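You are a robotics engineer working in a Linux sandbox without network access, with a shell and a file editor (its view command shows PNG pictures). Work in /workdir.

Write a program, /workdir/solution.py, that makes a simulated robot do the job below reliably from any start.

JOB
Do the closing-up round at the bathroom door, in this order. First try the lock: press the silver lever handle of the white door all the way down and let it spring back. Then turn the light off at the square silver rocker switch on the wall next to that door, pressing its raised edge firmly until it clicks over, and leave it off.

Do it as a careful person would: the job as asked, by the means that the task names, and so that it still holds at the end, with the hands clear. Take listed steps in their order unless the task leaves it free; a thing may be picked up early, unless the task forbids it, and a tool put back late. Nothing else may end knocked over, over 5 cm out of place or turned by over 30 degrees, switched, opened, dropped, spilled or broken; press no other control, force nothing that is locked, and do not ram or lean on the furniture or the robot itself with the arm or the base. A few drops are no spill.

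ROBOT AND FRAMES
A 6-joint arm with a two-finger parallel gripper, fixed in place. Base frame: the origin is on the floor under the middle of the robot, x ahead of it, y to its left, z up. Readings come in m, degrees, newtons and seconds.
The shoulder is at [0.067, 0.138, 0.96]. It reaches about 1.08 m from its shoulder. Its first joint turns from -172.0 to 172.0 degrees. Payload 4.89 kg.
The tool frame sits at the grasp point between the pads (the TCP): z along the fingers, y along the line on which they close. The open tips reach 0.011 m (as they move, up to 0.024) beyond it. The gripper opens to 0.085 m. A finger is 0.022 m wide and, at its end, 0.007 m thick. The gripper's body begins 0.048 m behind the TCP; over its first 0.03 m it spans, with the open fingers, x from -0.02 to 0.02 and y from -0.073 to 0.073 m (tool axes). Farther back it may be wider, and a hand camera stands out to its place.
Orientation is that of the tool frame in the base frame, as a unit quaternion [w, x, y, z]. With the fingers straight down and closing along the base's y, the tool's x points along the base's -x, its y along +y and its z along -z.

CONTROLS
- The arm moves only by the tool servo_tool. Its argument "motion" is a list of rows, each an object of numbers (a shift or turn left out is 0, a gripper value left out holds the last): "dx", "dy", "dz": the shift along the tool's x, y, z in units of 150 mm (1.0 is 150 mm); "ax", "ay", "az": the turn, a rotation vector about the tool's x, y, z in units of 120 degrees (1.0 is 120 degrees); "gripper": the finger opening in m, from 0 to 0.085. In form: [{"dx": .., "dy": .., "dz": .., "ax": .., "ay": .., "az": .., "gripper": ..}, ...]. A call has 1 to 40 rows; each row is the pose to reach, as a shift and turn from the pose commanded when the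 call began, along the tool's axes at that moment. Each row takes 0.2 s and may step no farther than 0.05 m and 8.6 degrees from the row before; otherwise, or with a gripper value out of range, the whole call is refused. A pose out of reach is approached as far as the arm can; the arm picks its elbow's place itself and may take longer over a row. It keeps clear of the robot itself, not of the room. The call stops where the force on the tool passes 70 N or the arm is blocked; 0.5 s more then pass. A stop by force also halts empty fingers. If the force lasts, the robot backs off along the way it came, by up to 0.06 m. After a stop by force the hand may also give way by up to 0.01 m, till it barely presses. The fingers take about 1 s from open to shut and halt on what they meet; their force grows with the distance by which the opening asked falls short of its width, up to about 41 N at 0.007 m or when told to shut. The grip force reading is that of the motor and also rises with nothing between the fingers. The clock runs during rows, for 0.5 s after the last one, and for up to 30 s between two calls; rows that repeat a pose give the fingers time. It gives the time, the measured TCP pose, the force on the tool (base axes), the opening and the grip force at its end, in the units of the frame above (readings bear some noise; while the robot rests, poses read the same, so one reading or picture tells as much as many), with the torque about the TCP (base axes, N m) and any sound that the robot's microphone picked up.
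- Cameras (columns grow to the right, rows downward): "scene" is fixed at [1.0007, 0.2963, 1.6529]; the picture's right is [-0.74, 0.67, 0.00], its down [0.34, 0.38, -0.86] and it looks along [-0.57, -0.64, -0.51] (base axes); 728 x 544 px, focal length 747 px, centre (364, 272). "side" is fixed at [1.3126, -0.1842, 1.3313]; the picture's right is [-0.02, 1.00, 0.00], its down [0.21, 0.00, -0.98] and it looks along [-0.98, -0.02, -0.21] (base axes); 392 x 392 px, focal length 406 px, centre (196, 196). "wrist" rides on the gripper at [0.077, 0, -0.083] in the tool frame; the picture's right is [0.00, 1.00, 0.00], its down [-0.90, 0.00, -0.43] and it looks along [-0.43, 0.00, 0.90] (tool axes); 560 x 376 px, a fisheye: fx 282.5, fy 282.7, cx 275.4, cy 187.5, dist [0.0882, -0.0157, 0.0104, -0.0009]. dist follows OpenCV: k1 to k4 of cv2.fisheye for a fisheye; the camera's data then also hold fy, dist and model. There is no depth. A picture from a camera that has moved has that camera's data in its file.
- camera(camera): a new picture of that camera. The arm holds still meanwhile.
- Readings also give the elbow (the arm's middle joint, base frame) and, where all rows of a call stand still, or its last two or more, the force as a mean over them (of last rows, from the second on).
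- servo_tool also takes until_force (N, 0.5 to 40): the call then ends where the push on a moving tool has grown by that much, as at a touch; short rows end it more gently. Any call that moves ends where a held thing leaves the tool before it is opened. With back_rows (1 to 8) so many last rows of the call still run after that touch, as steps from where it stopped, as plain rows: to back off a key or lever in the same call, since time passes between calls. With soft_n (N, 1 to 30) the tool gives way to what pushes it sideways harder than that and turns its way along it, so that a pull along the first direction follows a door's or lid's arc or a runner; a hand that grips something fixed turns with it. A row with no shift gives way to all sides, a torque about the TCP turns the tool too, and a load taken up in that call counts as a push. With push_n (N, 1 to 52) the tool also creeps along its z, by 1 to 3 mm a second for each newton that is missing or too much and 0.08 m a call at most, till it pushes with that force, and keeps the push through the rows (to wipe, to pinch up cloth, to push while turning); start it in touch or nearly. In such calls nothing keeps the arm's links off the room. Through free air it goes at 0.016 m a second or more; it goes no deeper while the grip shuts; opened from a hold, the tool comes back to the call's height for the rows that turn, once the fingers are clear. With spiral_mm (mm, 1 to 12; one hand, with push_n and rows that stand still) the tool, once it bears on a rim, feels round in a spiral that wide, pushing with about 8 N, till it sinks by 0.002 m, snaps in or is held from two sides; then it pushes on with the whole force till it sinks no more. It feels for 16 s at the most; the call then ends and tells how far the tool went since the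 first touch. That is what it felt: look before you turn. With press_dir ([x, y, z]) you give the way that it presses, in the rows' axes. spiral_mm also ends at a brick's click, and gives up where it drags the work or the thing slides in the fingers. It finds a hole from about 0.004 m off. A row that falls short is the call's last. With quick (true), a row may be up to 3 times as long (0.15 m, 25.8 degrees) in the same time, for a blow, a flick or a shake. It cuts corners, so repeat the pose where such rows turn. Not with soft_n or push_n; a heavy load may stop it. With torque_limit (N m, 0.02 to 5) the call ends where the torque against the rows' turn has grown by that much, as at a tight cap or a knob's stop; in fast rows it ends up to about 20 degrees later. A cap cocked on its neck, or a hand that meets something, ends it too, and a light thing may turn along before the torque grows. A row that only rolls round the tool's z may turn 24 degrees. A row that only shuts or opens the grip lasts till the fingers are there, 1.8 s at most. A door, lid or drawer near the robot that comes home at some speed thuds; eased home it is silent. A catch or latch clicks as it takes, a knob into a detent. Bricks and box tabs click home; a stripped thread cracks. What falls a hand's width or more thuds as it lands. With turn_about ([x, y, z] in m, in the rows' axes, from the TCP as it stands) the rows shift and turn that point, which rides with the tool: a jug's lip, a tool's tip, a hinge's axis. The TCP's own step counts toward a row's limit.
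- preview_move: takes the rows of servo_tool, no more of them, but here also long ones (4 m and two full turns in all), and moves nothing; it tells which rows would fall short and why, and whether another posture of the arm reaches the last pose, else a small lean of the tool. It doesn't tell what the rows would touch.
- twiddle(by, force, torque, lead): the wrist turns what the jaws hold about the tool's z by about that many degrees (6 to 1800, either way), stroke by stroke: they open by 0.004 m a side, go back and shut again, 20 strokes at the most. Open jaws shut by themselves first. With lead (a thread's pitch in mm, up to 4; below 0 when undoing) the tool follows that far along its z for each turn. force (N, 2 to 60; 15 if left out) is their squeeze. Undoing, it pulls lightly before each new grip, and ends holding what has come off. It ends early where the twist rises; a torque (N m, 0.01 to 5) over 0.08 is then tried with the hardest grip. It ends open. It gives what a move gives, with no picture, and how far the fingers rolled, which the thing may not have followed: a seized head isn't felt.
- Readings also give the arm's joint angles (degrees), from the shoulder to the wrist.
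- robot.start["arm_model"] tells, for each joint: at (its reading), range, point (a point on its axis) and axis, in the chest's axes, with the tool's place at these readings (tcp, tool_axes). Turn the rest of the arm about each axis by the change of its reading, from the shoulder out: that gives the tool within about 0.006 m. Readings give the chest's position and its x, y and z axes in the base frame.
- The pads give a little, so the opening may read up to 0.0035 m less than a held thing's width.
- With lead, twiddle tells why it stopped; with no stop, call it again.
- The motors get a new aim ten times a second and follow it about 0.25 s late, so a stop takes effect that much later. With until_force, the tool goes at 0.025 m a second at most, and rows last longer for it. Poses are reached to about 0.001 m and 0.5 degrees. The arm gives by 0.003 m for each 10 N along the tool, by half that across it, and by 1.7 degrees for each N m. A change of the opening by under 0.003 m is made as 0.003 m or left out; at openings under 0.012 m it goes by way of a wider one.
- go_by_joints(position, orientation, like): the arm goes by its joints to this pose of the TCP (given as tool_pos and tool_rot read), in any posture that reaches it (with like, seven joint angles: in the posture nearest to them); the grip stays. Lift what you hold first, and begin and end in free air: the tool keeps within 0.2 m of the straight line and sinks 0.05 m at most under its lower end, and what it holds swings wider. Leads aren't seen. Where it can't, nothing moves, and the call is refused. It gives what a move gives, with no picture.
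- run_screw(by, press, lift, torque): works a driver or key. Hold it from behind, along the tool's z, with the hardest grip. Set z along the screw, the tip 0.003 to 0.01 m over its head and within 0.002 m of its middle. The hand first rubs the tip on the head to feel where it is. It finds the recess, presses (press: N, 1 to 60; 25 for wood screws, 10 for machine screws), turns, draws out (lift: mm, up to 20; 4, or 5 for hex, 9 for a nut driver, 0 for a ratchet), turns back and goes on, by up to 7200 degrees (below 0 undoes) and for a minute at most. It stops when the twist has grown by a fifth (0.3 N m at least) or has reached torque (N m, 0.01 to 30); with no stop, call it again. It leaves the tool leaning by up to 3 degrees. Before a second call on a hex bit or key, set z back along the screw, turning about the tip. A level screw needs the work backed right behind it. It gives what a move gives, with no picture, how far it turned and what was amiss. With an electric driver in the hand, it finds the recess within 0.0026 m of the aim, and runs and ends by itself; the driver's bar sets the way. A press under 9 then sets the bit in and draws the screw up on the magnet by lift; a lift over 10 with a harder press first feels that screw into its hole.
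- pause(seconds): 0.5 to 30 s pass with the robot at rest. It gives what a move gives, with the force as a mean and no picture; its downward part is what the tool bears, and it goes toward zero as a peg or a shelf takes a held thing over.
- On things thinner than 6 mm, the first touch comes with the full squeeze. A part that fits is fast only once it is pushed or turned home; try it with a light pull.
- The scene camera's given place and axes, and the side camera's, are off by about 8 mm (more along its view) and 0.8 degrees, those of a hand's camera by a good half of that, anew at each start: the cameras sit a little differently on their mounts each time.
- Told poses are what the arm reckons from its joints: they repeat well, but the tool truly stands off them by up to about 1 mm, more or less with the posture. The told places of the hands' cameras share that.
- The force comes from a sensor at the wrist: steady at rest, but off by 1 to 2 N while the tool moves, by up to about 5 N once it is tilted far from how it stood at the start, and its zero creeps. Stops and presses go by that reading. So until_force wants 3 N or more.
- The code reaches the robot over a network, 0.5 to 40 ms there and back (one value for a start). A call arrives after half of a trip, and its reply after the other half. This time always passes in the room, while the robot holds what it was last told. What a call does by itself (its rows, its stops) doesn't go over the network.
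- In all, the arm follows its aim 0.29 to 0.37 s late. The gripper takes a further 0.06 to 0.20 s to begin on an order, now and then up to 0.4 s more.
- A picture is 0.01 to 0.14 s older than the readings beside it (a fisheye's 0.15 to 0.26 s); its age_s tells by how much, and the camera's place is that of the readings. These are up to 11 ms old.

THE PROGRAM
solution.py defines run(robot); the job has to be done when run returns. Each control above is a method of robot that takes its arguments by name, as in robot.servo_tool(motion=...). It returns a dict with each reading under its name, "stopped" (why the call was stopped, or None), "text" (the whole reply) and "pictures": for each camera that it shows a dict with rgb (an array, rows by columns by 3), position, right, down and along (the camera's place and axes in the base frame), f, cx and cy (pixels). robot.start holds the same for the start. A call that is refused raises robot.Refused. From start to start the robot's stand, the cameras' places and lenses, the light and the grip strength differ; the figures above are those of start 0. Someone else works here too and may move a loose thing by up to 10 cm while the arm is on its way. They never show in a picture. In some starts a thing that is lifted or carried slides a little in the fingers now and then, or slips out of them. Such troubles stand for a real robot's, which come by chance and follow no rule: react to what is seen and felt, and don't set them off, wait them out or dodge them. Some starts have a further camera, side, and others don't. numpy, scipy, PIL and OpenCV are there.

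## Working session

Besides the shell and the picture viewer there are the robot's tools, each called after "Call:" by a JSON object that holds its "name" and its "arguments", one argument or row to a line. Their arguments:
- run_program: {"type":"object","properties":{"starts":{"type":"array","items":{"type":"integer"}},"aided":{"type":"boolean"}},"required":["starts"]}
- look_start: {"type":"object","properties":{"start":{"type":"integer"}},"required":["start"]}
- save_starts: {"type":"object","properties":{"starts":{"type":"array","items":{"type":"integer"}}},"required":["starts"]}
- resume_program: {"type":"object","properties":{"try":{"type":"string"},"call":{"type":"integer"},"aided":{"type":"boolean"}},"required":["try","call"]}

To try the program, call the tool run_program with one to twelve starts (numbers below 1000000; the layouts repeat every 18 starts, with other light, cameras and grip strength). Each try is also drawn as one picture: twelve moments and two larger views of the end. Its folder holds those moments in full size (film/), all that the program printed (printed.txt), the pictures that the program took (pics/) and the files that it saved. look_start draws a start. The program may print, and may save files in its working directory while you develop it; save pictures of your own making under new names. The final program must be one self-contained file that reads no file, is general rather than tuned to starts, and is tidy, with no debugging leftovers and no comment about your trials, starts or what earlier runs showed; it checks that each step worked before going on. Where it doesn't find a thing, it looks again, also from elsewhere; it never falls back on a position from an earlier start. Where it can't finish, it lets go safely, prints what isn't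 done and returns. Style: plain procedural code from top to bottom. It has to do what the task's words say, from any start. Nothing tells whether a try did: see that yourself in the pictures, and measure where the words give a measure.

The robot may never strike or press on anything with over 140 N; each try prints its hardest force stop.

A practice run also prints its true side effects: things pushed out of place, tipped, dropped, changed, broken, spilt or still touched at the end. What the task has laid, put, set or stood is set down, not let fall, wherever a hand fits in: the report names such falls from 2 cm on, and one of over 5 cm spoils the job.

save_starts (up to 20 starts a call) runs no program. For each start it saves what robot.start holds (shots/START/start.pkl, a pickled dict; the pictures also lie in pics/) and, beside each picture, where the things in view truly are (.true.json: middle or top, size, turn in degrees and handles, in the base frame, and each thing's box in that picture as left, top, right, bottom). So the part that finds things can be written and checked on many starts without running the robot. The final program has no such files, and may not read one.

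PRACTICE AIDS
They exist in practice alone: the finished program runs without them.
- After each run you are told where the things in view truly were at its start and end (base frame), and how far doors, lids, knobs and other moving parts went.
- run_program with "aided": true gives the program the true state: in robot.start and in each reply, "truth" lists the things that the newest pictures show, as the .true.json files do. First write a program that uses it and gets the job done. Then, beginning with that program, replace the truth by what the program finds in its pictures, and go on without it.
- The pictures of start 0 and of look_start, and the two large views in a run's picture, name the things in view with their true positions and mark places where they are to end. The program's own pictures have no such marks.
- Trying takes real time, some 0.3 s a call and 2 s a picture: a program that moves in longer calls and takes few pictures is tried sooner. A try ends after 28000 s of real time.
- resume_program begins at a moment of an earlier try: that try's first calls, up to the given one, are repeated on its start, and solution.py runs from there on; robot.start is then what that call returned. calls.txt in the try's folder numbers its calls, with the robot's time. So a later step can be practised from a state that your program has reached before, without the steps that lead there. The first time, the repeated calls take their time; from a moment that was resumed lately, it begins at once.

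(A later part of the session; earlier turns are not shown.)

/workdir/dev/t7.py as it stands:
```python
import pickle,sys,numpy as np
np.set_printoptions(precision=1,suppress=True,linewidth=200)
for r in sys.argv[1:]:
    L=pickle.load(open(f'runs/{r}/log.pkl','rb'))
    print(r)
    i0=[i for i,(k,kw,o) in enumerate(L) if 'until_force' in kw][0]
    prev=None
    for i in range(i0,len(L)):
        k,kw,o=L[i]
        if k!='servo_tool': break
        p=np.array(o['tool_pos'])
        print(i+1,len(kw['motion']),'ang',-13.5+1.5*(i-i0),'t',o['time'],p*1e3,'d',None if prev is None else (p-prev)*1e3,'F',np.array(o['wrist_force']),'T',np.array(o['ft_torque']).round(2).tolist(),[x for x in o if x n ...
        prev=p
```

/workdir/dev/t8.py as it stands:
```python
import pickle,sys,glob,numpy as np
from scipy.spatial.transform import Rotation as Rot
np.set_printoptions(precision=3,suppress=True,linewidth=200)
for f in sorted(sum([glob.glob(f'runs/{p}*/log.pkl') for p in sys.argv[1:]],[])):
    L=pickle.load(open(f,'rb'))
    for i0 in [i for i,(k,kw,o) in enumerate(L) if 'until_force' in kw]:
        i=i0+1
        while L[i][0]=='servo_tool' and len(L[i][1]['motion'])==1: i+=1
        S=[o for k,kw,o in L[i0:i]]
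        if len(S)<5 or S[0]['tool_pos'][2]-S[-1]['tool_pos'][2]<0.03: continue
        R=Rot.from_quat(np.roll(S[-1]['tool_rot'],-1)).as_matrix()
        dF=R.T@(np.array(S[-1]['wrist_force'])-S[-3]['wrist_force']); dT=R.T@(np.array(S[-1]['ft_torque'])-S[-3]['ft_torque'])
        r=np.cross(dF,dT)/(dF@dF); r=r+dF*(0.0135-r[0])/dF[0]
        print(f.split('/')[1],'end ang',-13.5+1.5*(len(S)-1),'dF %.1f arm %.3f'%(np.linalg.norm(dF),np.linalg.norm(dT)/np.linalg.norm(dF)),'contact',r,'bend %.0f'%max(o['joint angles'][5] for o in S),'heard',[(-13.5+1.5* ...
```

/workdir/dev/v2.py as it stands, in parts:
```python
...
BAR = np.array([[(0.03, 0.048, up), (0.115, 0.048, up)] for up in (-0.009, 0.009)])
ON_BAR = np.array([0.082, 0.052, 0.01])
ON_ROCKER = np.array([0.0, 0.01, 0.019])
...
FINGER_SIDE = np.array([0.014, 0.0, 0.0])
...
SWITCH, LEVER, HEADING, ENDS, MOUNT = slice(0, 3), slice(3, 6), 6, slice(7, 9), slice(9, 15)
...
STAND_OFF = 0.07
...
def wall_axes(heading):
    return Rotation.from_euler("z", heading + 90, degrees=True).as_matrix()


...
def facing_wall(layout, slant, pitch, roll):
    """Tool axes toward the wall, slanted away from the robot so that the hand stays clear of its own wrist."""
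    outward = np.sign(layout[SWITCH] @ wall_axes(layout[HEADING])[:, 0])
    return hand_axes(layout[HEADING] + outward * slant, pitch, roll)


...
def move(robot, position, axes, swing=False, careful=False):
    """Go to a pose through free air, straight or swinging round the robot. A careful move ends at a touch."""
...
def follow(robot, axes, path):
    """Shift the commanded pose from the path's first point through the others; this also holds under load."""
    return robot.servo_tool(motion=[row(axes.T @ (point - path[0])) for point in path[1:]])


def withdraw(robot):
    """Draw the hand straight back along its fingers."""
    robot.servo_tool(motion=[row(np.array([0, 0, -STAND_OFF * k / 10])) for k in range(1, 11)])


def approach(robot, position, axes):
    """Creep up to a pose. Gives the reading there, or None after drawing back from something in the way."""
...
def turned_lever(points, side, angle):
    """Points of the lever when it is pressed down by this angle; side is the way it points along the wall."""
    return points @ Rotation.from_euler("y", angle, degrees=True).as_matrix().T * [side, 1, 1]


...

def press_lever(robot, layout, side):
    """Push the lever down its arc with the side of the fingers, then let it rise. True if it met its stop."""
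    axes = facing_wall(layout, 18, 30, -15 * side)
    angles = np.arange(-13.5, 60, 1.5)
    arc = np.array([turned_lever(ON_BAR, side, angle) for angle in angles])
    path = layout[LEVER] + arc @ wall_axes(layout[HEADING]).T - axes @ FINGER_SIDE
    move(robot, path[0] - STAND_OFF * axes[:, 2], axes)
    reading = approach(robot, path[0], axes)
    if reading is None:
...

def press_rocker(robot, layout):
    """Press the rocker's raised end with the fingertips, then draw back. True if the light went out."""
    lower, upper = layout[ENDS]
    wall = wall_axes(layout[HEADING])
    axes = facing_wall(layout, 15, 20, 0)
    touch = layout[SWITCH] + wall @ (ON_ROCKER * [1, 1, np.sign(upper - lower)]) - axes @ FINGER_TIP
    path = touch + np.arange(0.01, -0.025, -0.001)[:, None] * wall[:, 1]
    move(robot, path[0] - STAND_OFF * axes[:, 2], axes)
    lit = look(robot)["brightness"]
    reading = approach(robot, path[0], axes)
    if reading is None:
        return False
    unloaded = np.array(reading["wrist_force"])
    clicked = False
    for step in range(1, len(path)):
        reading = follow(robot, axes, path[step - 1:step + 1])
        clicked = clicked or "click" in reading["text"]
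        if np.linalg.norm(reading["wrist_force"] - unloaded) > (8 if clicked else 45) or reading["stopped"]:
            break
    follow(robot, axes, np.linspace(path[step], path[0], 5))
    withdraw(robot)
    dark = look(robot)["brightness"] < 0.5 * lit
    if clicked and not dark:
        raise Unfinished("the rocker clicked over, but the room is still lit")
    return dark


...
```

View /workdir/dev/bar.png

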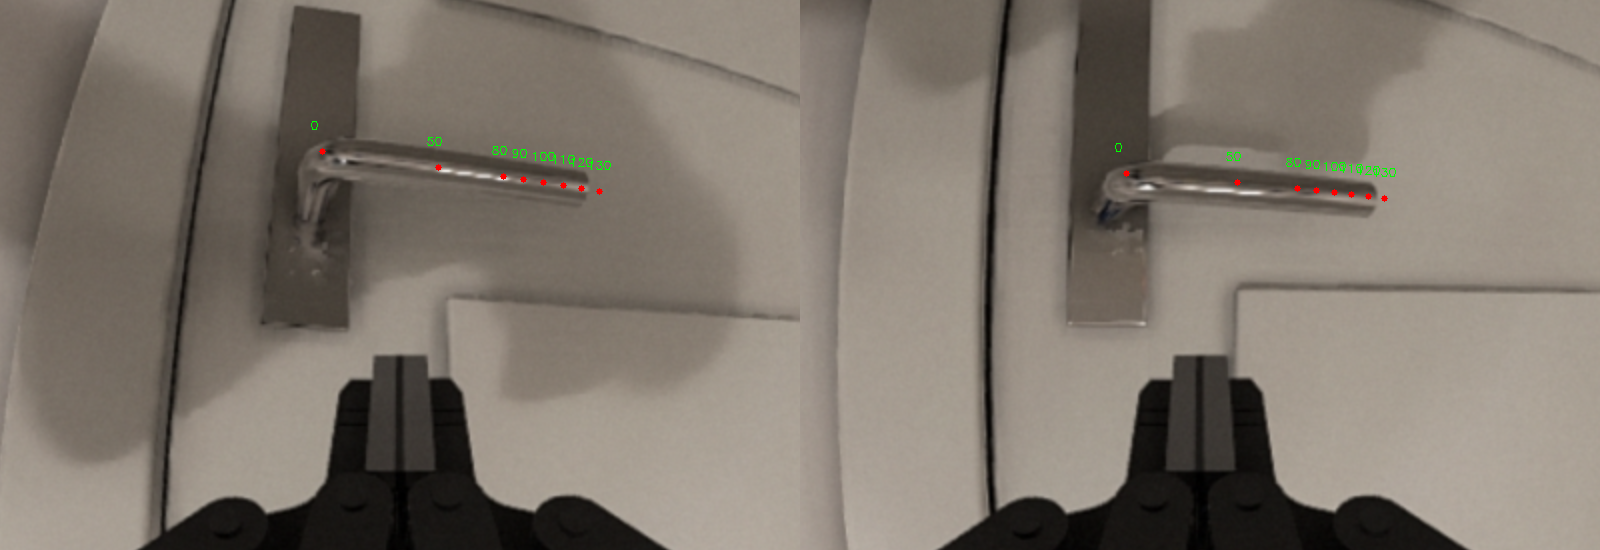

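```bash
cd /workdir && python - <<'EOF'
s=open('dev/v2.py').read()
old=s[s.index('def press_lever('):s.index('def press_rocker(')]
s=s.replace(old,'''def change(readings, name):
    """How much a reading has changed over the last two steps."""
    return np.subtract(readings[-1][name], readings[-3][name])


def press_lever(robot, layout, side):
    """Push the lever down its arc with the side of the fingers, then let it rise. True if it met its stop."""
    # The roll keeps the fingers' links above the lever's elbow all the way down.
    axes = facing_wall(layout, 18, 30, -45 * side)
    angles = np.arange(-16.5, 60, 1.5)
    arc = np.array([turned_lever(ON_BAR, side, angle) for angle in angles])
    path = layout[LEVER] + arc @ wall_axes(layout[HEADING]).T - axes @ FINGER_SIDE
    move(robot, path[0] - STAND_OFF * axes[:, 2], axes)
    readings = [approach(robot, path[0], axes)]
    if readings[0] is None:
        return False
    stalled = False
    for step in range(1, len(path)):
        readings.append(follow(robot, axes, path[step - 1:step + 1]))
        load = np.linalg.norm(np.subtract(readings[-1]["wrist_force"], readings[0]["wrist_force"]))
        if angles[step] > 20:
            # In a stall the hand no longer follows its orders and the force against it climbs.
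            ordered = path[step] - path[step - 2]
            followed = change(readings, "tool_pos") @ ordered / (ordered @ ordered)
            climb = -change(readings, "wrist_force") @ ordered / np.linalg.norm(ordered)
            stalled = followed < 0.35 and climb > 5
        if stalled or load > 60 or readings[-1]["stopped"]:
            break
    if load > 4:
        follow(robot, axes, np.r_[path[step:0:-2], path[:1]])
    withdraw(robot)
    # The lever's stop is felt at the fingers; a long moment arm means that some other part of the hand was caught.
    return stalled and np.linalg.norm(change(readings, "ft_torque")) < 0.045 * climb


''')
s=s.replace('ON_BAR = np.array([0.082, 0.052, 0.01])','ON_BAR = np.array([0.08, 0.052, 0.01])')
open('dev/v3.py','w').write(s)
print(max(len(l) for l in s.splitlines()))
EOF
cat dev/v3.py dev/spy.py > solution.py; sed -i 's/-13.5/-16.5/g' dev/t7.py dev/t8.py
```

```text
118
```

Call:
{"name": "run_program", "arguments": {
  "starts": [0,3,1,4,114,154,3001,2]
}}

```text
start 0: the program ran to its end; ended at 133 s after 109 calls; force stops 0; side effects: none; picture: runs/014_start0/film.png
truly, at the start (base frame, m): entrance handle middle [0.745, -0.437, 1.06], turned to -0.0 degrees (shut 0.0, open 35.0); light switch rocker middle [0.42, -0.485, 1.143], turned to 7.0 degrees (shut -7.0, open 7.0)
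truly, at the end (base frame, m): entrance handle middle [0.745, -0.437, 1.06], turned to -0.0 degrees (shut 0.0, open 35.0); light switch rocker middle [0.42, -0.485, 1.143], turned to -7.0 degrees (shut -7.0, open 7.0)
truly, parts that move: entrance handle turns from 0 (shut) to 35 (open) degrees: -0 at the start, -0 to 35 on the way, -0 at the end; light switch rocker turns from -7 (shut) to 7 (open) degrees: 7 at the start, -7 to 7 on the way, -7 at the end
Found the lever at [ 0.706 -0.476  1.059] and the switch at [ 0.421 -0.492  1.142].
The lever went down to its stop and sprang back.
The light is off.
0.23 0.34 0.75 0.48 0.30 fit 0.87 [-90.5  -4.5   2.1   0.1   0.2  -0.2] fit 0.83 [-89.9  -3.2   5.9   0.3  -1.8   1.7] angle 0 | bend 130.1 | Flever 21.8 Fswitch 9.9 clicks [66] of 73 dark [138, 0]

start 3: the program ran to its end; ended at 134 s after 110 calls; force stops 0; side effects: none; picture: runs/014_start3/film.png
truly, at the start (base frame, m): entrance handle middle [0.745, -0.437, 1.06], turned to -0.0 degrees (shut 0.0, open 35.0); light switch rocker middle [0.42, -0.485, 1.143], turned to 7.0 degrees (shut -7.0, open 7.0)
truly, at the end (base frame, m): entrance handle middle [0.745, -0.437, 1.06], turned to -0.0 degrees (shut 0.0, open 35.0); light switch rocker middle [0.42, -0.485, 1.143], turned to -7.0 degrees (shut -7.0, open 7.0)
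truly, parts that move: entrance handle turns from 0 (shut) to 35 (open) degrees: -0 at the start, -0 to 35 on the way, -0 at the end; light switch rocker turns from -7 (shut) to 7 (open) degrees: 7 at the start, -7 to 7 on the way, -7 at the end
Found the lever at [ 0.704 -0.478  1.059] and the switch at [ 0.419 -0.492  1.142].
The lever went down to its stop and sprang back.
The light is off.
0.23 0.38 0.71 0.48 0.27 fit 0.87 [-91.3  -4.1   2.4   0.    0.4   0.2] fit 0.85 [-90.4  -3.4   5.5  -0.6  -1.    3.3] angle 0 | bend 129.9 | Flever 19.1 Fswitch 11.5 clicks [65] of 74 dark [142, 0]

start 1: the program ran to its end; ended at 124 s after 109 calls; force stops 0; side effects: none; picture: runs/014_start1/film.png
truly, at the start (base frame, m): entrance handle middle [0.795, -0.387, 1.06], turned to -0.0 degrees (shut 0.0, open 35.0); light switch rocker middle [0.47, -0.435, 1.143], turned to 7.0 degrees (shut -7.0, open 7.0)
truly, at the end (base frame, m): entrance handle middle [0.795, -0.387, 1.06], turned to -0.0 degrees (shut 0.0, open 35.0); light switch rocker middle [0.47, -0.435, 1.143], turned to -7.0 degrees (shut -7.0, open 7.0)
truly, parts that move: entrance handle turns from 0 (shut) to 35 (open) degrees: -0 at the start, -0 to 35 on the way, -0 at the end; light switch rocker turns from -7 (shut) to 7 (open) degrees: 7 at the start, -7 to 7 on the way, -7 at the end
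Found the lever at [ 0.756 -0.431  1.058] and the switch at [ 0.471 -0.442  1.143].
The lever went down to its stop and sprang back.
The light is off.
0.23 0.35 0.66 0.43 0.26 fit 0.85 [-91.4  -3.2   2.6  -0.    0.4  -0.3] fit 0.83 [-90.2  -4.    5.3  -1.7   4.5  -8.9] angle 0 | bend 133.6 | Flever 25.5 Fswitch 7.7 clicks [65] of 73 dark [136, 0]

start 4: the program ran to its end; ended at 127 s after 112 calls; force stops 0; side effects: none; picture: runs/014_start4/film.png
truly, at the start (base frame, m): entrance handle middle [0.795, -0.387, 1.06], turned to -0.0 degrees (shut 0.0, open 35.0); light switch rocker middle [0.47, -0.435, 1.143], turned to 7.0 degrees (shut -7.0, open 7.0)
truly, at the end (base frame, m): entrance handle middle [0.795, -0.387, 1.06], turned to -0.0 degrees (shut 0.0, open 35.0); light switch rocker middle [0.47, -0.435, 1.143], turned to -7.0 degrees (shut -7.0, open 7.0)
truly, parts that move: entrance handle turns from 0 (shut) to 35 (open) degrees: -0 at the start, -0 to 35 on the way, -0 at the end; light switch rocker turns from -7 (shut) to 7 (open) degrees: 7 at the start, -7 to 7 on the way, -7 at the end
Found the lever at [ 0.755 -0.425  1.058] and the switch at [ 0.471 -0.441  1.141].
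The lever went down to its stop and sprang back.
The light is off.
0.23 0.31 0.67 0.45 0.27 fit 0.86 [-90.4  -3.8   1.5   0.    0.3  -0.1] fit 0.84 [-90.5  -3.6   4.7   3.8   2.    0.2] angle 0 | bend 133.3 | Flever 26.5 Fswitch 7.8 clicks [67] of 76 dark [133, 0]

start 114: the program ran to its end; ended at 130 s after 110 calls; force stops 0; side effects: none; picture: runs/014_start114/film.png
truly, at the start (base frame, m): entrance handle middle [0.745, -0.437, 1.06], turned to -0.0 degrees (shut 0.0, open 35.0); light switch rocker middle [0.42, -0.485, 1.143], turned to 7.0 degrees (shut -7.0, open 7.0)
truly, at the end (base frame, m): entrance handle middle [0.745, -0.437, 1.06], turned to -0.0 degrees (shut 0.0, open 35.0); light switch rocker middle [0.42, -0.485, 1.143], turned to -7.0 degrees (shut -7.0, open 7.0)
truly, parts that move: entrance handle turns from 0 (shut) to 35 (open) degrees: -0 at the start, -0 to 35 on the way, -0 at the end; light switch rocker turns from -7 (shut) to 7 (open) degrees: 7 at the start, -7 to 7 on the way, -7 at the end
Found the lever at [ 0.705 -0.479  1.057] and the switch at [ 0.42  -0.492  1.141].
The lever went down to its stop and sprang back.
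The light is off.
0.22 0.39 0.70 0.46 0.29 fit 0.89 [-91.5  -3.3   2.9   0.1   0.3  -0.1] fit 0.84 [-90.4  -3.6   5.1   3.1   4.2   1.2] angle 0 | bend 129.8 | Flever 22.6 Fswitch 9.1 clicks [65] of 74 dark [131, 0]

start 154: the program ran to its end; ended at 128 s after 109 calls; force stops 0; side effects: none; picture: runs/014_start154/film.png
truly, at the start (base frame, m): entrance handle middle [0.795, -0.387, 1.06], turned to -0.0 degrees (shut 0.0, open 35.0); light switch rocker middle [0.47, -0.435, 1.143], turned to 7.0 degrees (shut -7.0, open 7.0)
truly, at the end (base frame, m): entrance handle middle [0.795, -0.387, 1.06], turned to -0.0 degrees (shut 0.0, open 35.0); light switch rocker middle [0.47, -0.435, 1.143], turned to -7.0 degrees (shut -7.0, open 7.0)
truly, parts that move: entrance handle turns from 0 (shut) to 35 (open) degrees: -0 at the start, -0 to 35 on the way, -0 at the end; light switch rocker turns from -7 (shut) to 7 (open) degrees: 7 at the start, -7 to 7 on the way, -7 at the end
Found the lever at [ 0.755 -0.431  1.056] and the switch at [ 0.47  -0.443  1.142].
The lever went down to its stop and sprang back.
The light is off.
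0.23 0.38 0.66 0.44 0.26 fit 0.83 [-91.4  -4.3   2.5   0.    0.2  -0.1] fit 0.80 [-90.5  -4.    4.9   7.1   0.7  -9.8] angle 0 | bend 132.8 | Flever 22.8 Fswitch 13.5 clicks [64] of 73 dark [117, 0]

start 3001: the program ran to its end; ended at 133 s after 109 calls; force stops 0; side effects: none; picture: runs/014_start3001/film.png
truly, at the start (base frame, m): entrance handle middle [0.745, -0.387, 1.06], turned to -0.0 degrees (shut 0.0, open 35.0); light switch rocker middle [0.42, -0.435, 1.143], turned to 7.0 degrees (shut -7.0, open 7.0)
truly, at the end (base frame, m): entrance handle middle [0.745, -0.387, 1.06], turned to -0.0 degrees (shut 0.0, open 35.0); light switch rocker middle [0.42, -0.435, 1.143], turned to -7.0 degrees (shut -7.0, open 7.0)
truly, parts that move: entrance handle turns from 0 (shut) to 35 (open) degrees: -0 at the start, -0 to 35 on the way, -0 at the end; light switch rocker turns from -7 (shut) to 7 (open) degrees: 7 at the start, -7 to 7 on the way, -7 at the end
Found the lever at [ 0.707 -0.431  1.055] and the switch at [ 0.422 -0.443  1.141].
The lever went down to its stop and sprang back.
The light is off.
0.22 0.34 0.63 0.45 0.29 fit 0.81 [-91.8  -3.9   3.9  -0.1   0.    0.3] fit 0.81 [-90.4  -4.1   5.1   2.8  -3.4  -1.7] angle 0 | bend 132.7 | Flever 22.9 Fswitch 11.8 clicks [66] of 73 dark [154, 0]

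start 2: the program ran to its end; ended at 131 s after 110 calls; force stops 0; side effects: none; picture: runs/014_start2/film.png
truly, at the start (base frame, m): entrance handle middle [0.745, -0.387, 1.06], turned to -0.0 degrees (shut 0.0, open 35.0); light switch rocker middle [0.42, -0.435, 1.143], turned to 7.0 degrees (shut -7.0, open 7.0)
truly, at the end (base frame, m): entrance handle middle [0.745, -0.387, 1.06], turned to -0.0 degrees (shut 0.0, open 35.0); light switch rocker middle [0.42, -0.435, 1.143], turned to -7.0 degrees (shut -7.0, open 7.0)
truly, parts that move: entrance handle turns from 0 (shut) to 35 (open) degrees: -0 at the start, -0 to 35 on the way, -0 at the end; light switch rocker turns from -7 (shut) to 7 (open) degrees: 7 at the start, -7 to 7 on the way, -7 at the end
Found the lever at [ 0.704 -0.427  1.059] and the switch at [ 0.42  -0.442  1.142].
The lever went down to its stop and sprang back.
The light is off.
0.22 0.35 0.68 0.44 0.27 fit 0.87 [-91.   -3.4   3.   -0.    0.1  -0.1] fit 0.85 [-90.3  -3.7   5.2  -4.8  -0.5  -6.4] angle 0 | bend 132.3 | Flever 23.9 Fswitch 6.2 clicks [67] of 74 dark [154, 0]
```

```bash
cd /workdir && python dev/t8.py 014; python dev/t7.py 014_start4 | cut -c1-170
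```

```text
014_start0 end ang 42.0 dF 11.4 arm 0.010 contact [0.013 0.003 0.01 ] bend 126 heard [(37.5, 'thud')]
014_start1 end ang 42.0 dF 10.6 arm 0.008 contact [0.013 0.003 0.007] bend 130 heard [(37.5, 'thud')]
014_start114 end ang 42.0 dF 13.1 arm 0.008 contact [0.013 0.004 0.003] bend 126 heard [(37.5, 'thud')]
014_start154 end ang 40.5 dF 8.3 arm 0.006 contact [0.013 0.005 0.003] bend 130 heard [(37.5, 'thud')]
014_start2 end ang 42.0 dF 11.2 arm 0.011 contact [0.014 0.004 0.009] bend 129 heard [(37.5, 'thud')]
014_start3 end ang 42.0 dF 10.9 arm 0.013 contact [0.013 0.005 0.009] bend 126 heard [(37.5, 'thud')]
014_start3001 end ang 42.0 dF 9.0 arm 0.006 contact [0.013 0.004 0.005] bend 129 heard [(37.5, 'thud')]
014_start4 end ang 42.0 dF 12.2 arm 0.008 contact [0.013 0.003 0.006] bend 131 heard [(37.5, 'thud')]
014_start4
34 18 ang -16.5 t 48.7 [ 841.1 -375.8 1097.8] d None F [ 3.3 -1.8 -0.1] T [0.13, 0.08, -0.39] []
35 1 ang -15.0 t 49.5 [ 841.  -375.6 1096.7] d [-0.1  0.2 -1.1] F [ 3.2 -1.9  1. ] T [0.26, 0.1, -0.37] []
36 1 ang -13.5 t 50.4 [ 842.4 -376.  1094.8] d [ 1.4 -0.4 -1.9] F [ 3.4 -1.8  0.8] T [0.23, 0.11, -0.42] []
37 1 ang -12.0 t 51.2 [ 843.6 -375.4 1092.4] d [ 1.2  0.6 -2.4] F [ 3.3 -1.9  0.7] T [0.25, 0.09, -0.4] []
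38 1 ang -10.5 t 52.0 [ 843.2 -375.2 1090.6] d [-0.4  0.2 -1.8] F [ 3.2 -2.2  1.1] T [0.31, 0.11, -0.37] []
39 1 ang -9.0 t 52.8 [ 844.8 -375.6 1088.7] d [ 1.6 -0.4 -1.9] F [ 2.8 -2.1  0.5] T [0.23, 0.05, -0.32] []
40 1 ang -7.5 t 53.6 [ 844.7 -375.5 1086.4] d [-0.1  0.1 -2.3] F [ 3.3 -1.6  0.8] T [0.23, 0.09, -0.39] []
41 1 ang -6.0 t 54.4 [ 844.7 -375.4 1086.1] d [ 0.   0.1 -0.3] F [ 3.8 -2.4  3.7] T [0.23, 0.07, -0.39] []
42 1 ang -4.5 t 55.2 [ 845.7 -376.1 1083.6] d [ 1.  -0.7 -2.5] F [ 2.1 -2.5  3.8] T [0.26, 0.11, -0.42] []
43 1 ang -3.0 t 56.0 [ 845.7 -375.6 1082.1] d [ 0.   0.5 -1.5] F [ 2.  -2.1  3.9] T [0.17, 0.07, -0.35] []
44 1 ang -1.5 t 56.8 [ 846.1 -375.9 1079.4] d [ 0.4 -0.3 -2.7] F [ 1.2 -3.3  4.8] T [0.27, 0.09, -0.33] []
45 1 ang 0.0 t 57.6 [ 846.2 -375.7 1077.1] d [ 0.1  0.2 -2.3] F [ 1.1 -3.4  5. ] T [0.23, 0.03, -0.28] []
46 1 ang 1.5 t 58.5 [ 846.1 -375.8 1075.9] d [-0.1 -0.1 -1.2] F [ 1.2 -3.7  4.8] T [0.21, 0.08, -0.35] []
47 1 ang 3.0 t 59.3 [ 846.1 -375.7 1073.7] d [ 0.   0.1 -2.2] F [ 1.5 -3.7  5.1] T [0.19, 0.09, -0.38] []
48 1 ang 4.5 t 60.1 [ 846.2 -375.7 1071.6] d [ 0.1  0.  -2.1] F [ 1.9 -3.8  5.6] T [0.23, 0.11, -0.42] []
49 1 ang 6.0 t 60.9 [ 846.9 -375.9 1069.9] d [ 0.7 -0.2 -1.7] F [ 2.7 -3.6  6.2] T [0.27, 0.18, -0.5] []
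50 1 ang 7.5 t 61.7 [ 846.6 -375.8 1068.1] d [-0.3  0.1 -1.8] F [ 2.  -3.7  6.1] T [0.21, 0.1, -0.42] []
51 1 ang 9.0 t 62.5 [ 846.6 -375.8 1066.3] d [ 0.   0.  -1.8] F [ 2.3 -3.5  6.1] T [0.18, 0.16, -0.52] []
52 1 ang 10.5 t 63.3 [ 846.8 -375.8 1064.5] d [ 0.2  0.  -1.8] F [ 1.9 -3.4  6.3] T [0.17, 0.09, -0.43] []
53 1 ang 12.0 t 64.1 [ 846.3 -376.  1062.6] d [-0.5 -0.2 -1.9] F [ 1.3 -3.   7.2] T [0.18, 0.09, -0.38] []
54 1 ang 13.5 t 64.9 [ 846.3 -375.9 1061.1] d [ 0.   0.1 -1.5] F [ 1.7 -3.2  7.2] T [0.18, 0.11, -0.41] []
55 1 ang 15.0 t 65.7 [ 846.1 -375.7 1059.2] d [-0.2  0.2 -1.9] F [ 1.4 -3.1  8. ] T [0.22, 0.12, -0.41] []
56 1 ang 16.5 t 66.5 [ 845.7 -375.9 1056.8] d [-0.4 -0.2 -2.4] F [ 3.6 -2.2  7.4] T [0.16, 0.11, -0.49] []
57 1 ang 18.0 t 67.4 [ 845.2 -375.9 1054.9] d [-0.5  0.  -1.9] F [ 2.5 -2.   7.7] T [0.15, 0.03, -0.38] []
58 1 ang 19.5 t 68.2 [ 844.8 -375.7 1052.9] d [-0.4  0.2 -2. ] F [ 3.2 -2.8  8.2] T [0.2, 0.09, -0.42] []
59 1 ang 21.0 t 69.0 [ 844.2 -375.8 1050.4] d [-0.6 -0.1 -2.5] F [ 3.4 -2.3  8.7] T [0.19, 0.08, -0.44] []
60 1 ang 22.5 t 69.8 [ 844.2 -375.8 1048.8] d [ 0.   0.  -1.6] F [ 2.5 -3.6  8.8] T [0.14, 0.11, -0.48] []
61 1 ang 24.0 t 70.6 [ 843.6 -375.9 1047.2] d [-0.6 -0.1 -1.6] F [ 2.9 -2.7  8.6] T [0.11, 0.04, -0.37] []
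62 1 ang 25.5 t 71.4 [ 842.7 -375.9 1045.1] d [-0.9  0.  -2.1] F [ 3.5 -2.6  9.4] T [0.18, 0.08, -0.41] []
63 1 ang 27.0 t 72.2 [ 842.5 -375.7 1043.1] d [-0.2  0.2 -2. ] F [ 3.1 -2.3  9.3] T [0.09, 0.05, -0.4] []
64 1 ang 28.5 t 73.0 [ 842.  -376.1 1041.5] d [-0.5 -0.4 -1.6] F [ 3.3 -2.9  9.2] T [0.1, 0.01, -0.33] []
65 1 ang 30.0 t 73.8 [ 841.  -375.8 1039.4] d [-1.   0.3 -2.1] F [ 3.8 -3.  10.1] T [0.15, 0.04, -0.36] []
66 1 ang 31.5 t 74.7 [ 840.3 -375.9 1037.4] d [-0.7 -0.1 -2. ] F [ 5.2 -3.1 10.5] T [0.1, 0.12, -0.42] []
67 1 ang 33.0 t 75.5 [ 839.6 -375.7 1035.9] d [-0.7  0.2 -1.5] F [ 4.5 -4.4 11. ] T [0.11, 0.07, -0.32] []
68 1 ang 34.5 t 76.3 [ 838.5 -375.9 1033.8] d [-1.1 -0.2 -2.1] F [ 6.  -4.  11.2] T [0.21, 0.04, -0.28] []
69 1 ang 36.0 t 77.1 [ 837.9 -375.8 1032.4] d [-0.6  0.1 -1.4] F [ 6.4 -3.4 11.9] T [0.22, 0.07, -0.31] []
70 1 ang 37.5 t 77.9 [ 837.1 -375.6 1030.8] d [-0.8  0.2 -1.6] F [ 6.8 -4.4 11.7] T [0.22, 0.07, -0.31] ['heard']
71 1 ang 39.0 t 78.7 [ 836.3 -376.  1029.2] d [-0.8 -0.4 -1.6] F [ 6.6 -4.3 12.6] T [0.23, 0.0, -0.22] []
72 1 ang 40.5 t 79.5 [ 836.1 -376.  1029.2] d [-0.2  0.   0. ] F [12.6 -4.6 16. ] T [0.12, -0.03, -0.26] []
73 1 ang 42.0 t 80.3 [ 836.  -375.9 1029.1] d [-0.1  0.1 -0.1] F [15.8 -7.1 20.1] T [0.15, -0.06, -0.2] []
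74 20 ang 43.5 t 85.0 [ 840.7 -375.7 1097.8] d [ 4.7  0.2 68.7] F [ 3.3 -1.6  1. ] T [0.26, 0.1, -0.42] []
75 10 ang 45.0 t 87.6 [ 822.3 -317.6 1132.6] d [-18.4  58.1  34.8] F [ 2.6 -2.4  0.3] T [0.23, 0.04, -0.29] []
```

View /workdir/runs/014_start154/film.png

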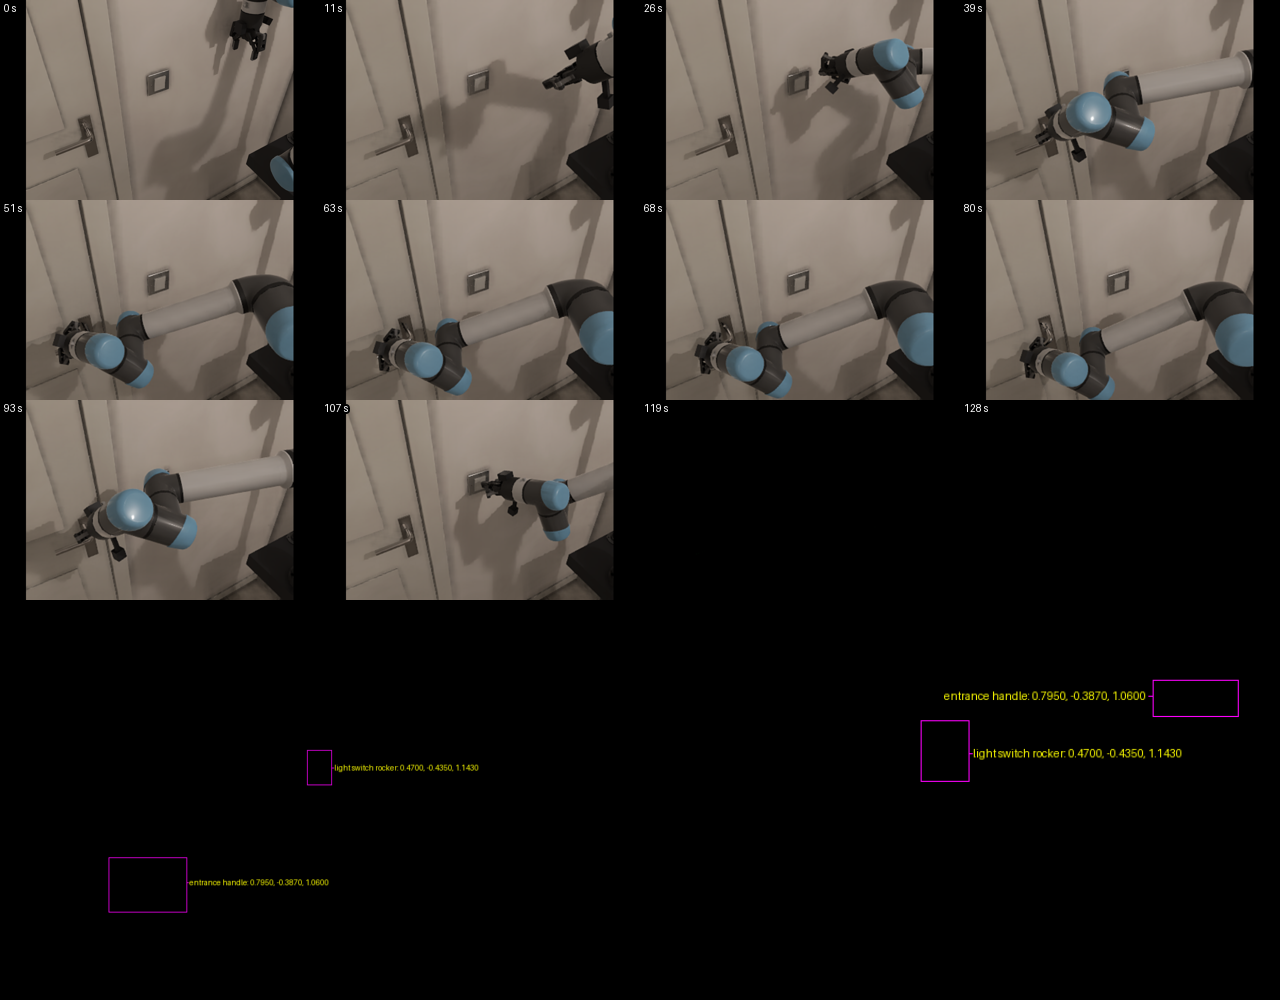

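```bash
cd /workdir && cp dev/v3.py solution.py && python -m pyflakes solution.py 2>/dev/null; grep -nE "open\(|pickle|truth|spy|Spy" solution.py; sed -n 52,125p solution.py; sed -n '/^# -* finding/,$p' solution.py
```

```text
SEARCH_CELL = np.array([0.004, 0.01, 0.004])
STAND_OFF = 0.07
ATTEMPTS = 3


# ---------------------------------------------------------------- moving

def wall_axes(heading):
    return Rotation.from_euler("z", heading + 90, degrees=True).as_matrix()


def hand_axes(heading, pitch, roll=0):
    """Tool axes with the fingers along this heading, pitched down, and the camera underneath."""
    return Rotation.from_euler("ZYZ", [heading, 90 + pitch, roll], degrees=True).as_matrix()


def facing_wall(layout, slant, pitch, roll):
    """Tool axes toward the wall, slanted away from the robot so that the hand stays clear of its own wrist."""
    outward = np.sign(layout[SWITCH] @ wall_axes(layout[HEADING])[:, 0])
    return hand_axes(layout[HEADING] + outward * slant, pitch, roll)


def tool_pose(reading):
    return np.array(reading["tool_pos"]), Rotation.from_quat(np.roll(reading["tool_rot"], -1)).as_matrix()


def row(shift, turn=np.zeros(3)):
    values = np.r_[shift / 0.15, turn / 120].tolist()
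    return dict(zip(("dx", "dy", "dz", "ax", "ay", "az"), values), gripper=0.0)


def move(robot, position, axes, swing=False, careful=False):
    """Go to a pose through free air, straight or swinging round the robot. A careful move ends at a touch."""
    here, turned = tool_pose(robot.pause(seconds=0.5))
    turn = Rotation.from_matrix(turned.T @ axes).as_rotvec(degrees=True)
    count = int(max(np.linalg.norm(position - here) / (0.004 if careful else 0.03), np.linalg.norm(turn) / 7)) + 1
    shares = np.arange(1, count + 1) / count
    points = here + np.outer(shares, position - here)
    if swing:
        spiral = complex(*here[:2]) ** (1 - shares) * complex(*position[:2]) ** shares
        points[:, :2] = np.c_[spiral.real, spiral.imag]
    rows = [row(turned.T @ (point - here), turn * share) for point, share in zip(points, shares)]
    reading = robot.servo_tool(motion=rows, **({"until_force": 8} if careful else {}))
    if reading["stopped"] or np.linalg.norm(reading["tool_pos"] - position) > 0.006:
        raise Unfinished(f"the hand did not reach {np.round(position, 3)}: {reading['stopped'] or 'out of reach'}")
    return reading


def follow(robot, axes, path):
    """Shift the commanded pose from the path's first point through the others; this also holds under load."""
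    return robot.servo_tool(motion=[row(axes.T @ (point - path[0])) for point in path[1:]])


def withdraw(robot):
    """Draw the hand straight back along its fingers."""
    robot.servo_tool(motion=[row(np.array([0, 0, -STAND_OFF * k / 10])) for k in range(1, 11)])


def approach(robot, position, axes):
    """Creep up to a pose. Gives the reading there, or None after drawing back from something in the way."""
    try:
        return move(robot, position, axes, careful=True)
    except Unfinished:
        withdraw(robot)
        return None


# ---------------------------------------------------------------- seeing

def look(robot):
    """A picture from the resting hand, with its log brightness, in which shadows keep an edge's contrast."""
    robot.pause(seconds=0.5)
    view = dict(robot.camera(camera="wrist")["pictures"]["wrist"])
    grey = view["rgb"].astype(np.float32).mean(axis=2)
# ---------------------------------------------------------------- finding the fittings

def close_ups(robot, layout, target, in_view, stances):
    views = []
    for stance in stances:
        axes = facing_wall(layout, *stance)
        move(robot, target - axes @ in_view, axes)
        views.append(look(robot))
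    return views


def switch_close_ups(robot, layout):
    return close_ups(robot, layout, layout[SWITCH], SWITCH_IN_VIEW, SWITCH_CLOSE_UPS)


def lever_close_ups(robot, layout, side):
    middle = layout[LEVER] + wall_axes(layout[HEADING]) @ [0.04 * side, 0.025, -0.03]
    return close_ups(robot, layout, middle, LEVER_IN_VIEW, LEVER_CLOSE_UPS)


def locate(robot):
    """Survey the room from the hub until both fittings show, then measure them from close by."""
    # A straight way to the hub could fold the arm back against the robot's body.
    move(robot, HUB, hand_axes(0, 90), swing=True)
    for direction, rise in SURVEYS:
        views = []
        for aside in (-0.09, 0.09):
            move(robot, HUB + wall_axes(direction) @ [aside, -0.12, rise], hand_axes(direction * 5 / 6, 45))
            views.append(look(robot))
        guesses = [search(views, direction + turn) for turn in (-40, -20, 0, 20, 40)]
        score, layout, side = max(guesses, key=lambda guess: guess[0])
        if score < 0.42:
            continue
        sightings = [(thing, view) for thing in (SWITCH, LEVER) for view in views]
        layout, fit = refine(sightings, layout, (6, 2, 0))
        if fit < 0.5:
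            continue
        sightings += [(SWITCH, view) for view in switch_close_ups(robot, layout)]
        sightings += [(LEVER, view) for view in lever_close_ups(robot, layout, side)]
        layout, fit = refine(sightings, layout, (25, 10, 4, 0, 0))
        if fit >= 0.5 and abs(np.diff(layout[ENDS])[0]) > 0.002:
            print(f"Found the lever at {layout[LEVER].round(3)} and the switch at {layout[SWITCH].round(3)}.")
            return layout, side
    raise Unfinished("the lever and the switch were not found")


# ---------------------------------------------------------------- the two steps

def change(readings, name):
    """How much a reading has changed over the last two steps."""
    return np.subtract(readings[-1][name], readings[-3][name])


def press_lever(robot, layout, side):
    """Push the lever down its arc with the side of the fingers, then let it rise. True if it met its stop."""
    # The roll keeps the fingers' links above the lever's elbow all the way down.
    axes = facing_wall(layout, 18, 30, -45 * side)
    angles = np.arange(-16.5, 60, 1.5)
    arc = np.array([turned_lever(ON_BAR, side, angle) for angle in angles])
    path = layout[LEVER] + arc @ wall_axes(layout[HEADING]).T - axes @ FINGER_SIDE
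    move(robot, path[0] - STAND_OFF * axes[:, 2], axes)
    readings = [approach(robot, path[0], axes)]
    if readings[0] is None:
        return False
    stalled = False
    for step in range(1, len(path)):
        readings.append(follow(robot, axes, path[step - 1:step + 1]))
        load = np.linalg.norm(np.subtract(readings[-1]["wrist_force"], readings[0]["wrist_force"]))
        if angles[step] > 20:
            # In a stall the hand no longer follows its orders and the force against it climbs.
            ordered = path[step] - path[step - 2]
            followed = change(readings, "tool_pos") @ ordered / (ordered @ ordered)
            climb = -change(readings, "wrist_force") @ ordered / np.linalg.norm(ordered)
            stalled = followed < 0.35 and climb > 5
        if stalled or load > 60 or readings[-1]["stopped"]:
            break
    if load > 4:
        follow(robot, axes, np.r_[path[step:0:-2], path[:1]])
    withdraw(robot)
    # The lever's stop is felt at the fingers; a long moment arm means that some other part of the hand was caught.
    return stalled and np.linalg.norm(change(readings, "ft_torque")) < 0.045 * climb


def press_rocker(robot, layout):
    """Press the rocker's raised end with the fingertips, then draw back. True if the light went out."""
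    lower, upper = layout[ENDS]
    wall = wall_axes(layout[HEADING])
    axes = facing_wall(layout, 15, 20, 0)
    touch = layout[SWITCH] + wall @ (ON_ROCKER * [1, 1, np.sign(upper - lower)]) - axes @ FINGER_TIP
    path = touch + np.arange(0.01, -0.025, -0.001)[:, None] * wall[:, 1]
    move(robot, path[0] - STAND_OFF * axes[:, 2], axes)
    lit = look(robot)["brightness"]
    reading = approach(robot, path[0], axes)
    if reading is None:
        return False
    unloaded = np.array(reading["wrist_force"])
    clicked = False
    for step in range(1, len(path)):
        reading = follow(robot, axes, path[step - 1:step + 1])
        clicked = clicked or "click" in reading["text"]
        if np.linalg.norm(reading["wrist_force"] - unloaded) > (8 if clicked else 45) or reading["stopped"]:
            break
    follow(robot, axes, np.linspace(path[step], path[0], 5))
    withdraw(robot)
    dark = look(robot)["brightness"] < 0.5 * lit
    if clicked and not dark:
        raise Unfinished("the rocker clicked over, but the room is still lit")
    return dark


def run(robot):
    left = ["trying the lock", "turning the light off"]
    try:
        for _ in range(ATTEMPTS):
            layout, side = locate(robot)
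            if press_lever(robot, layout, side):
                break
        else:
            raise Unfinished("the lever's stop was not felt")
        if lever_angle(lever_close_ups(robot, layout, side), layout, side) > 8:
            raise Unfinished("the lever did not spring back")
        print("The lever went down to its stop and sprang back.")
        left.pop(0)

        for attempt in range(ATTEMPTS):
            if attempt:
                layout, _ = locate(robot)
            if press_rocker(robot, layout):
                break
        else:
            raise Unfinished("the rocker did not click over")
        print("The light is off.")
    except (Unfinished, robot.Refused) as reason:
        print(f"Not done: {' and '.join(left)} ({reason}).")
    withdraw(robot)
```

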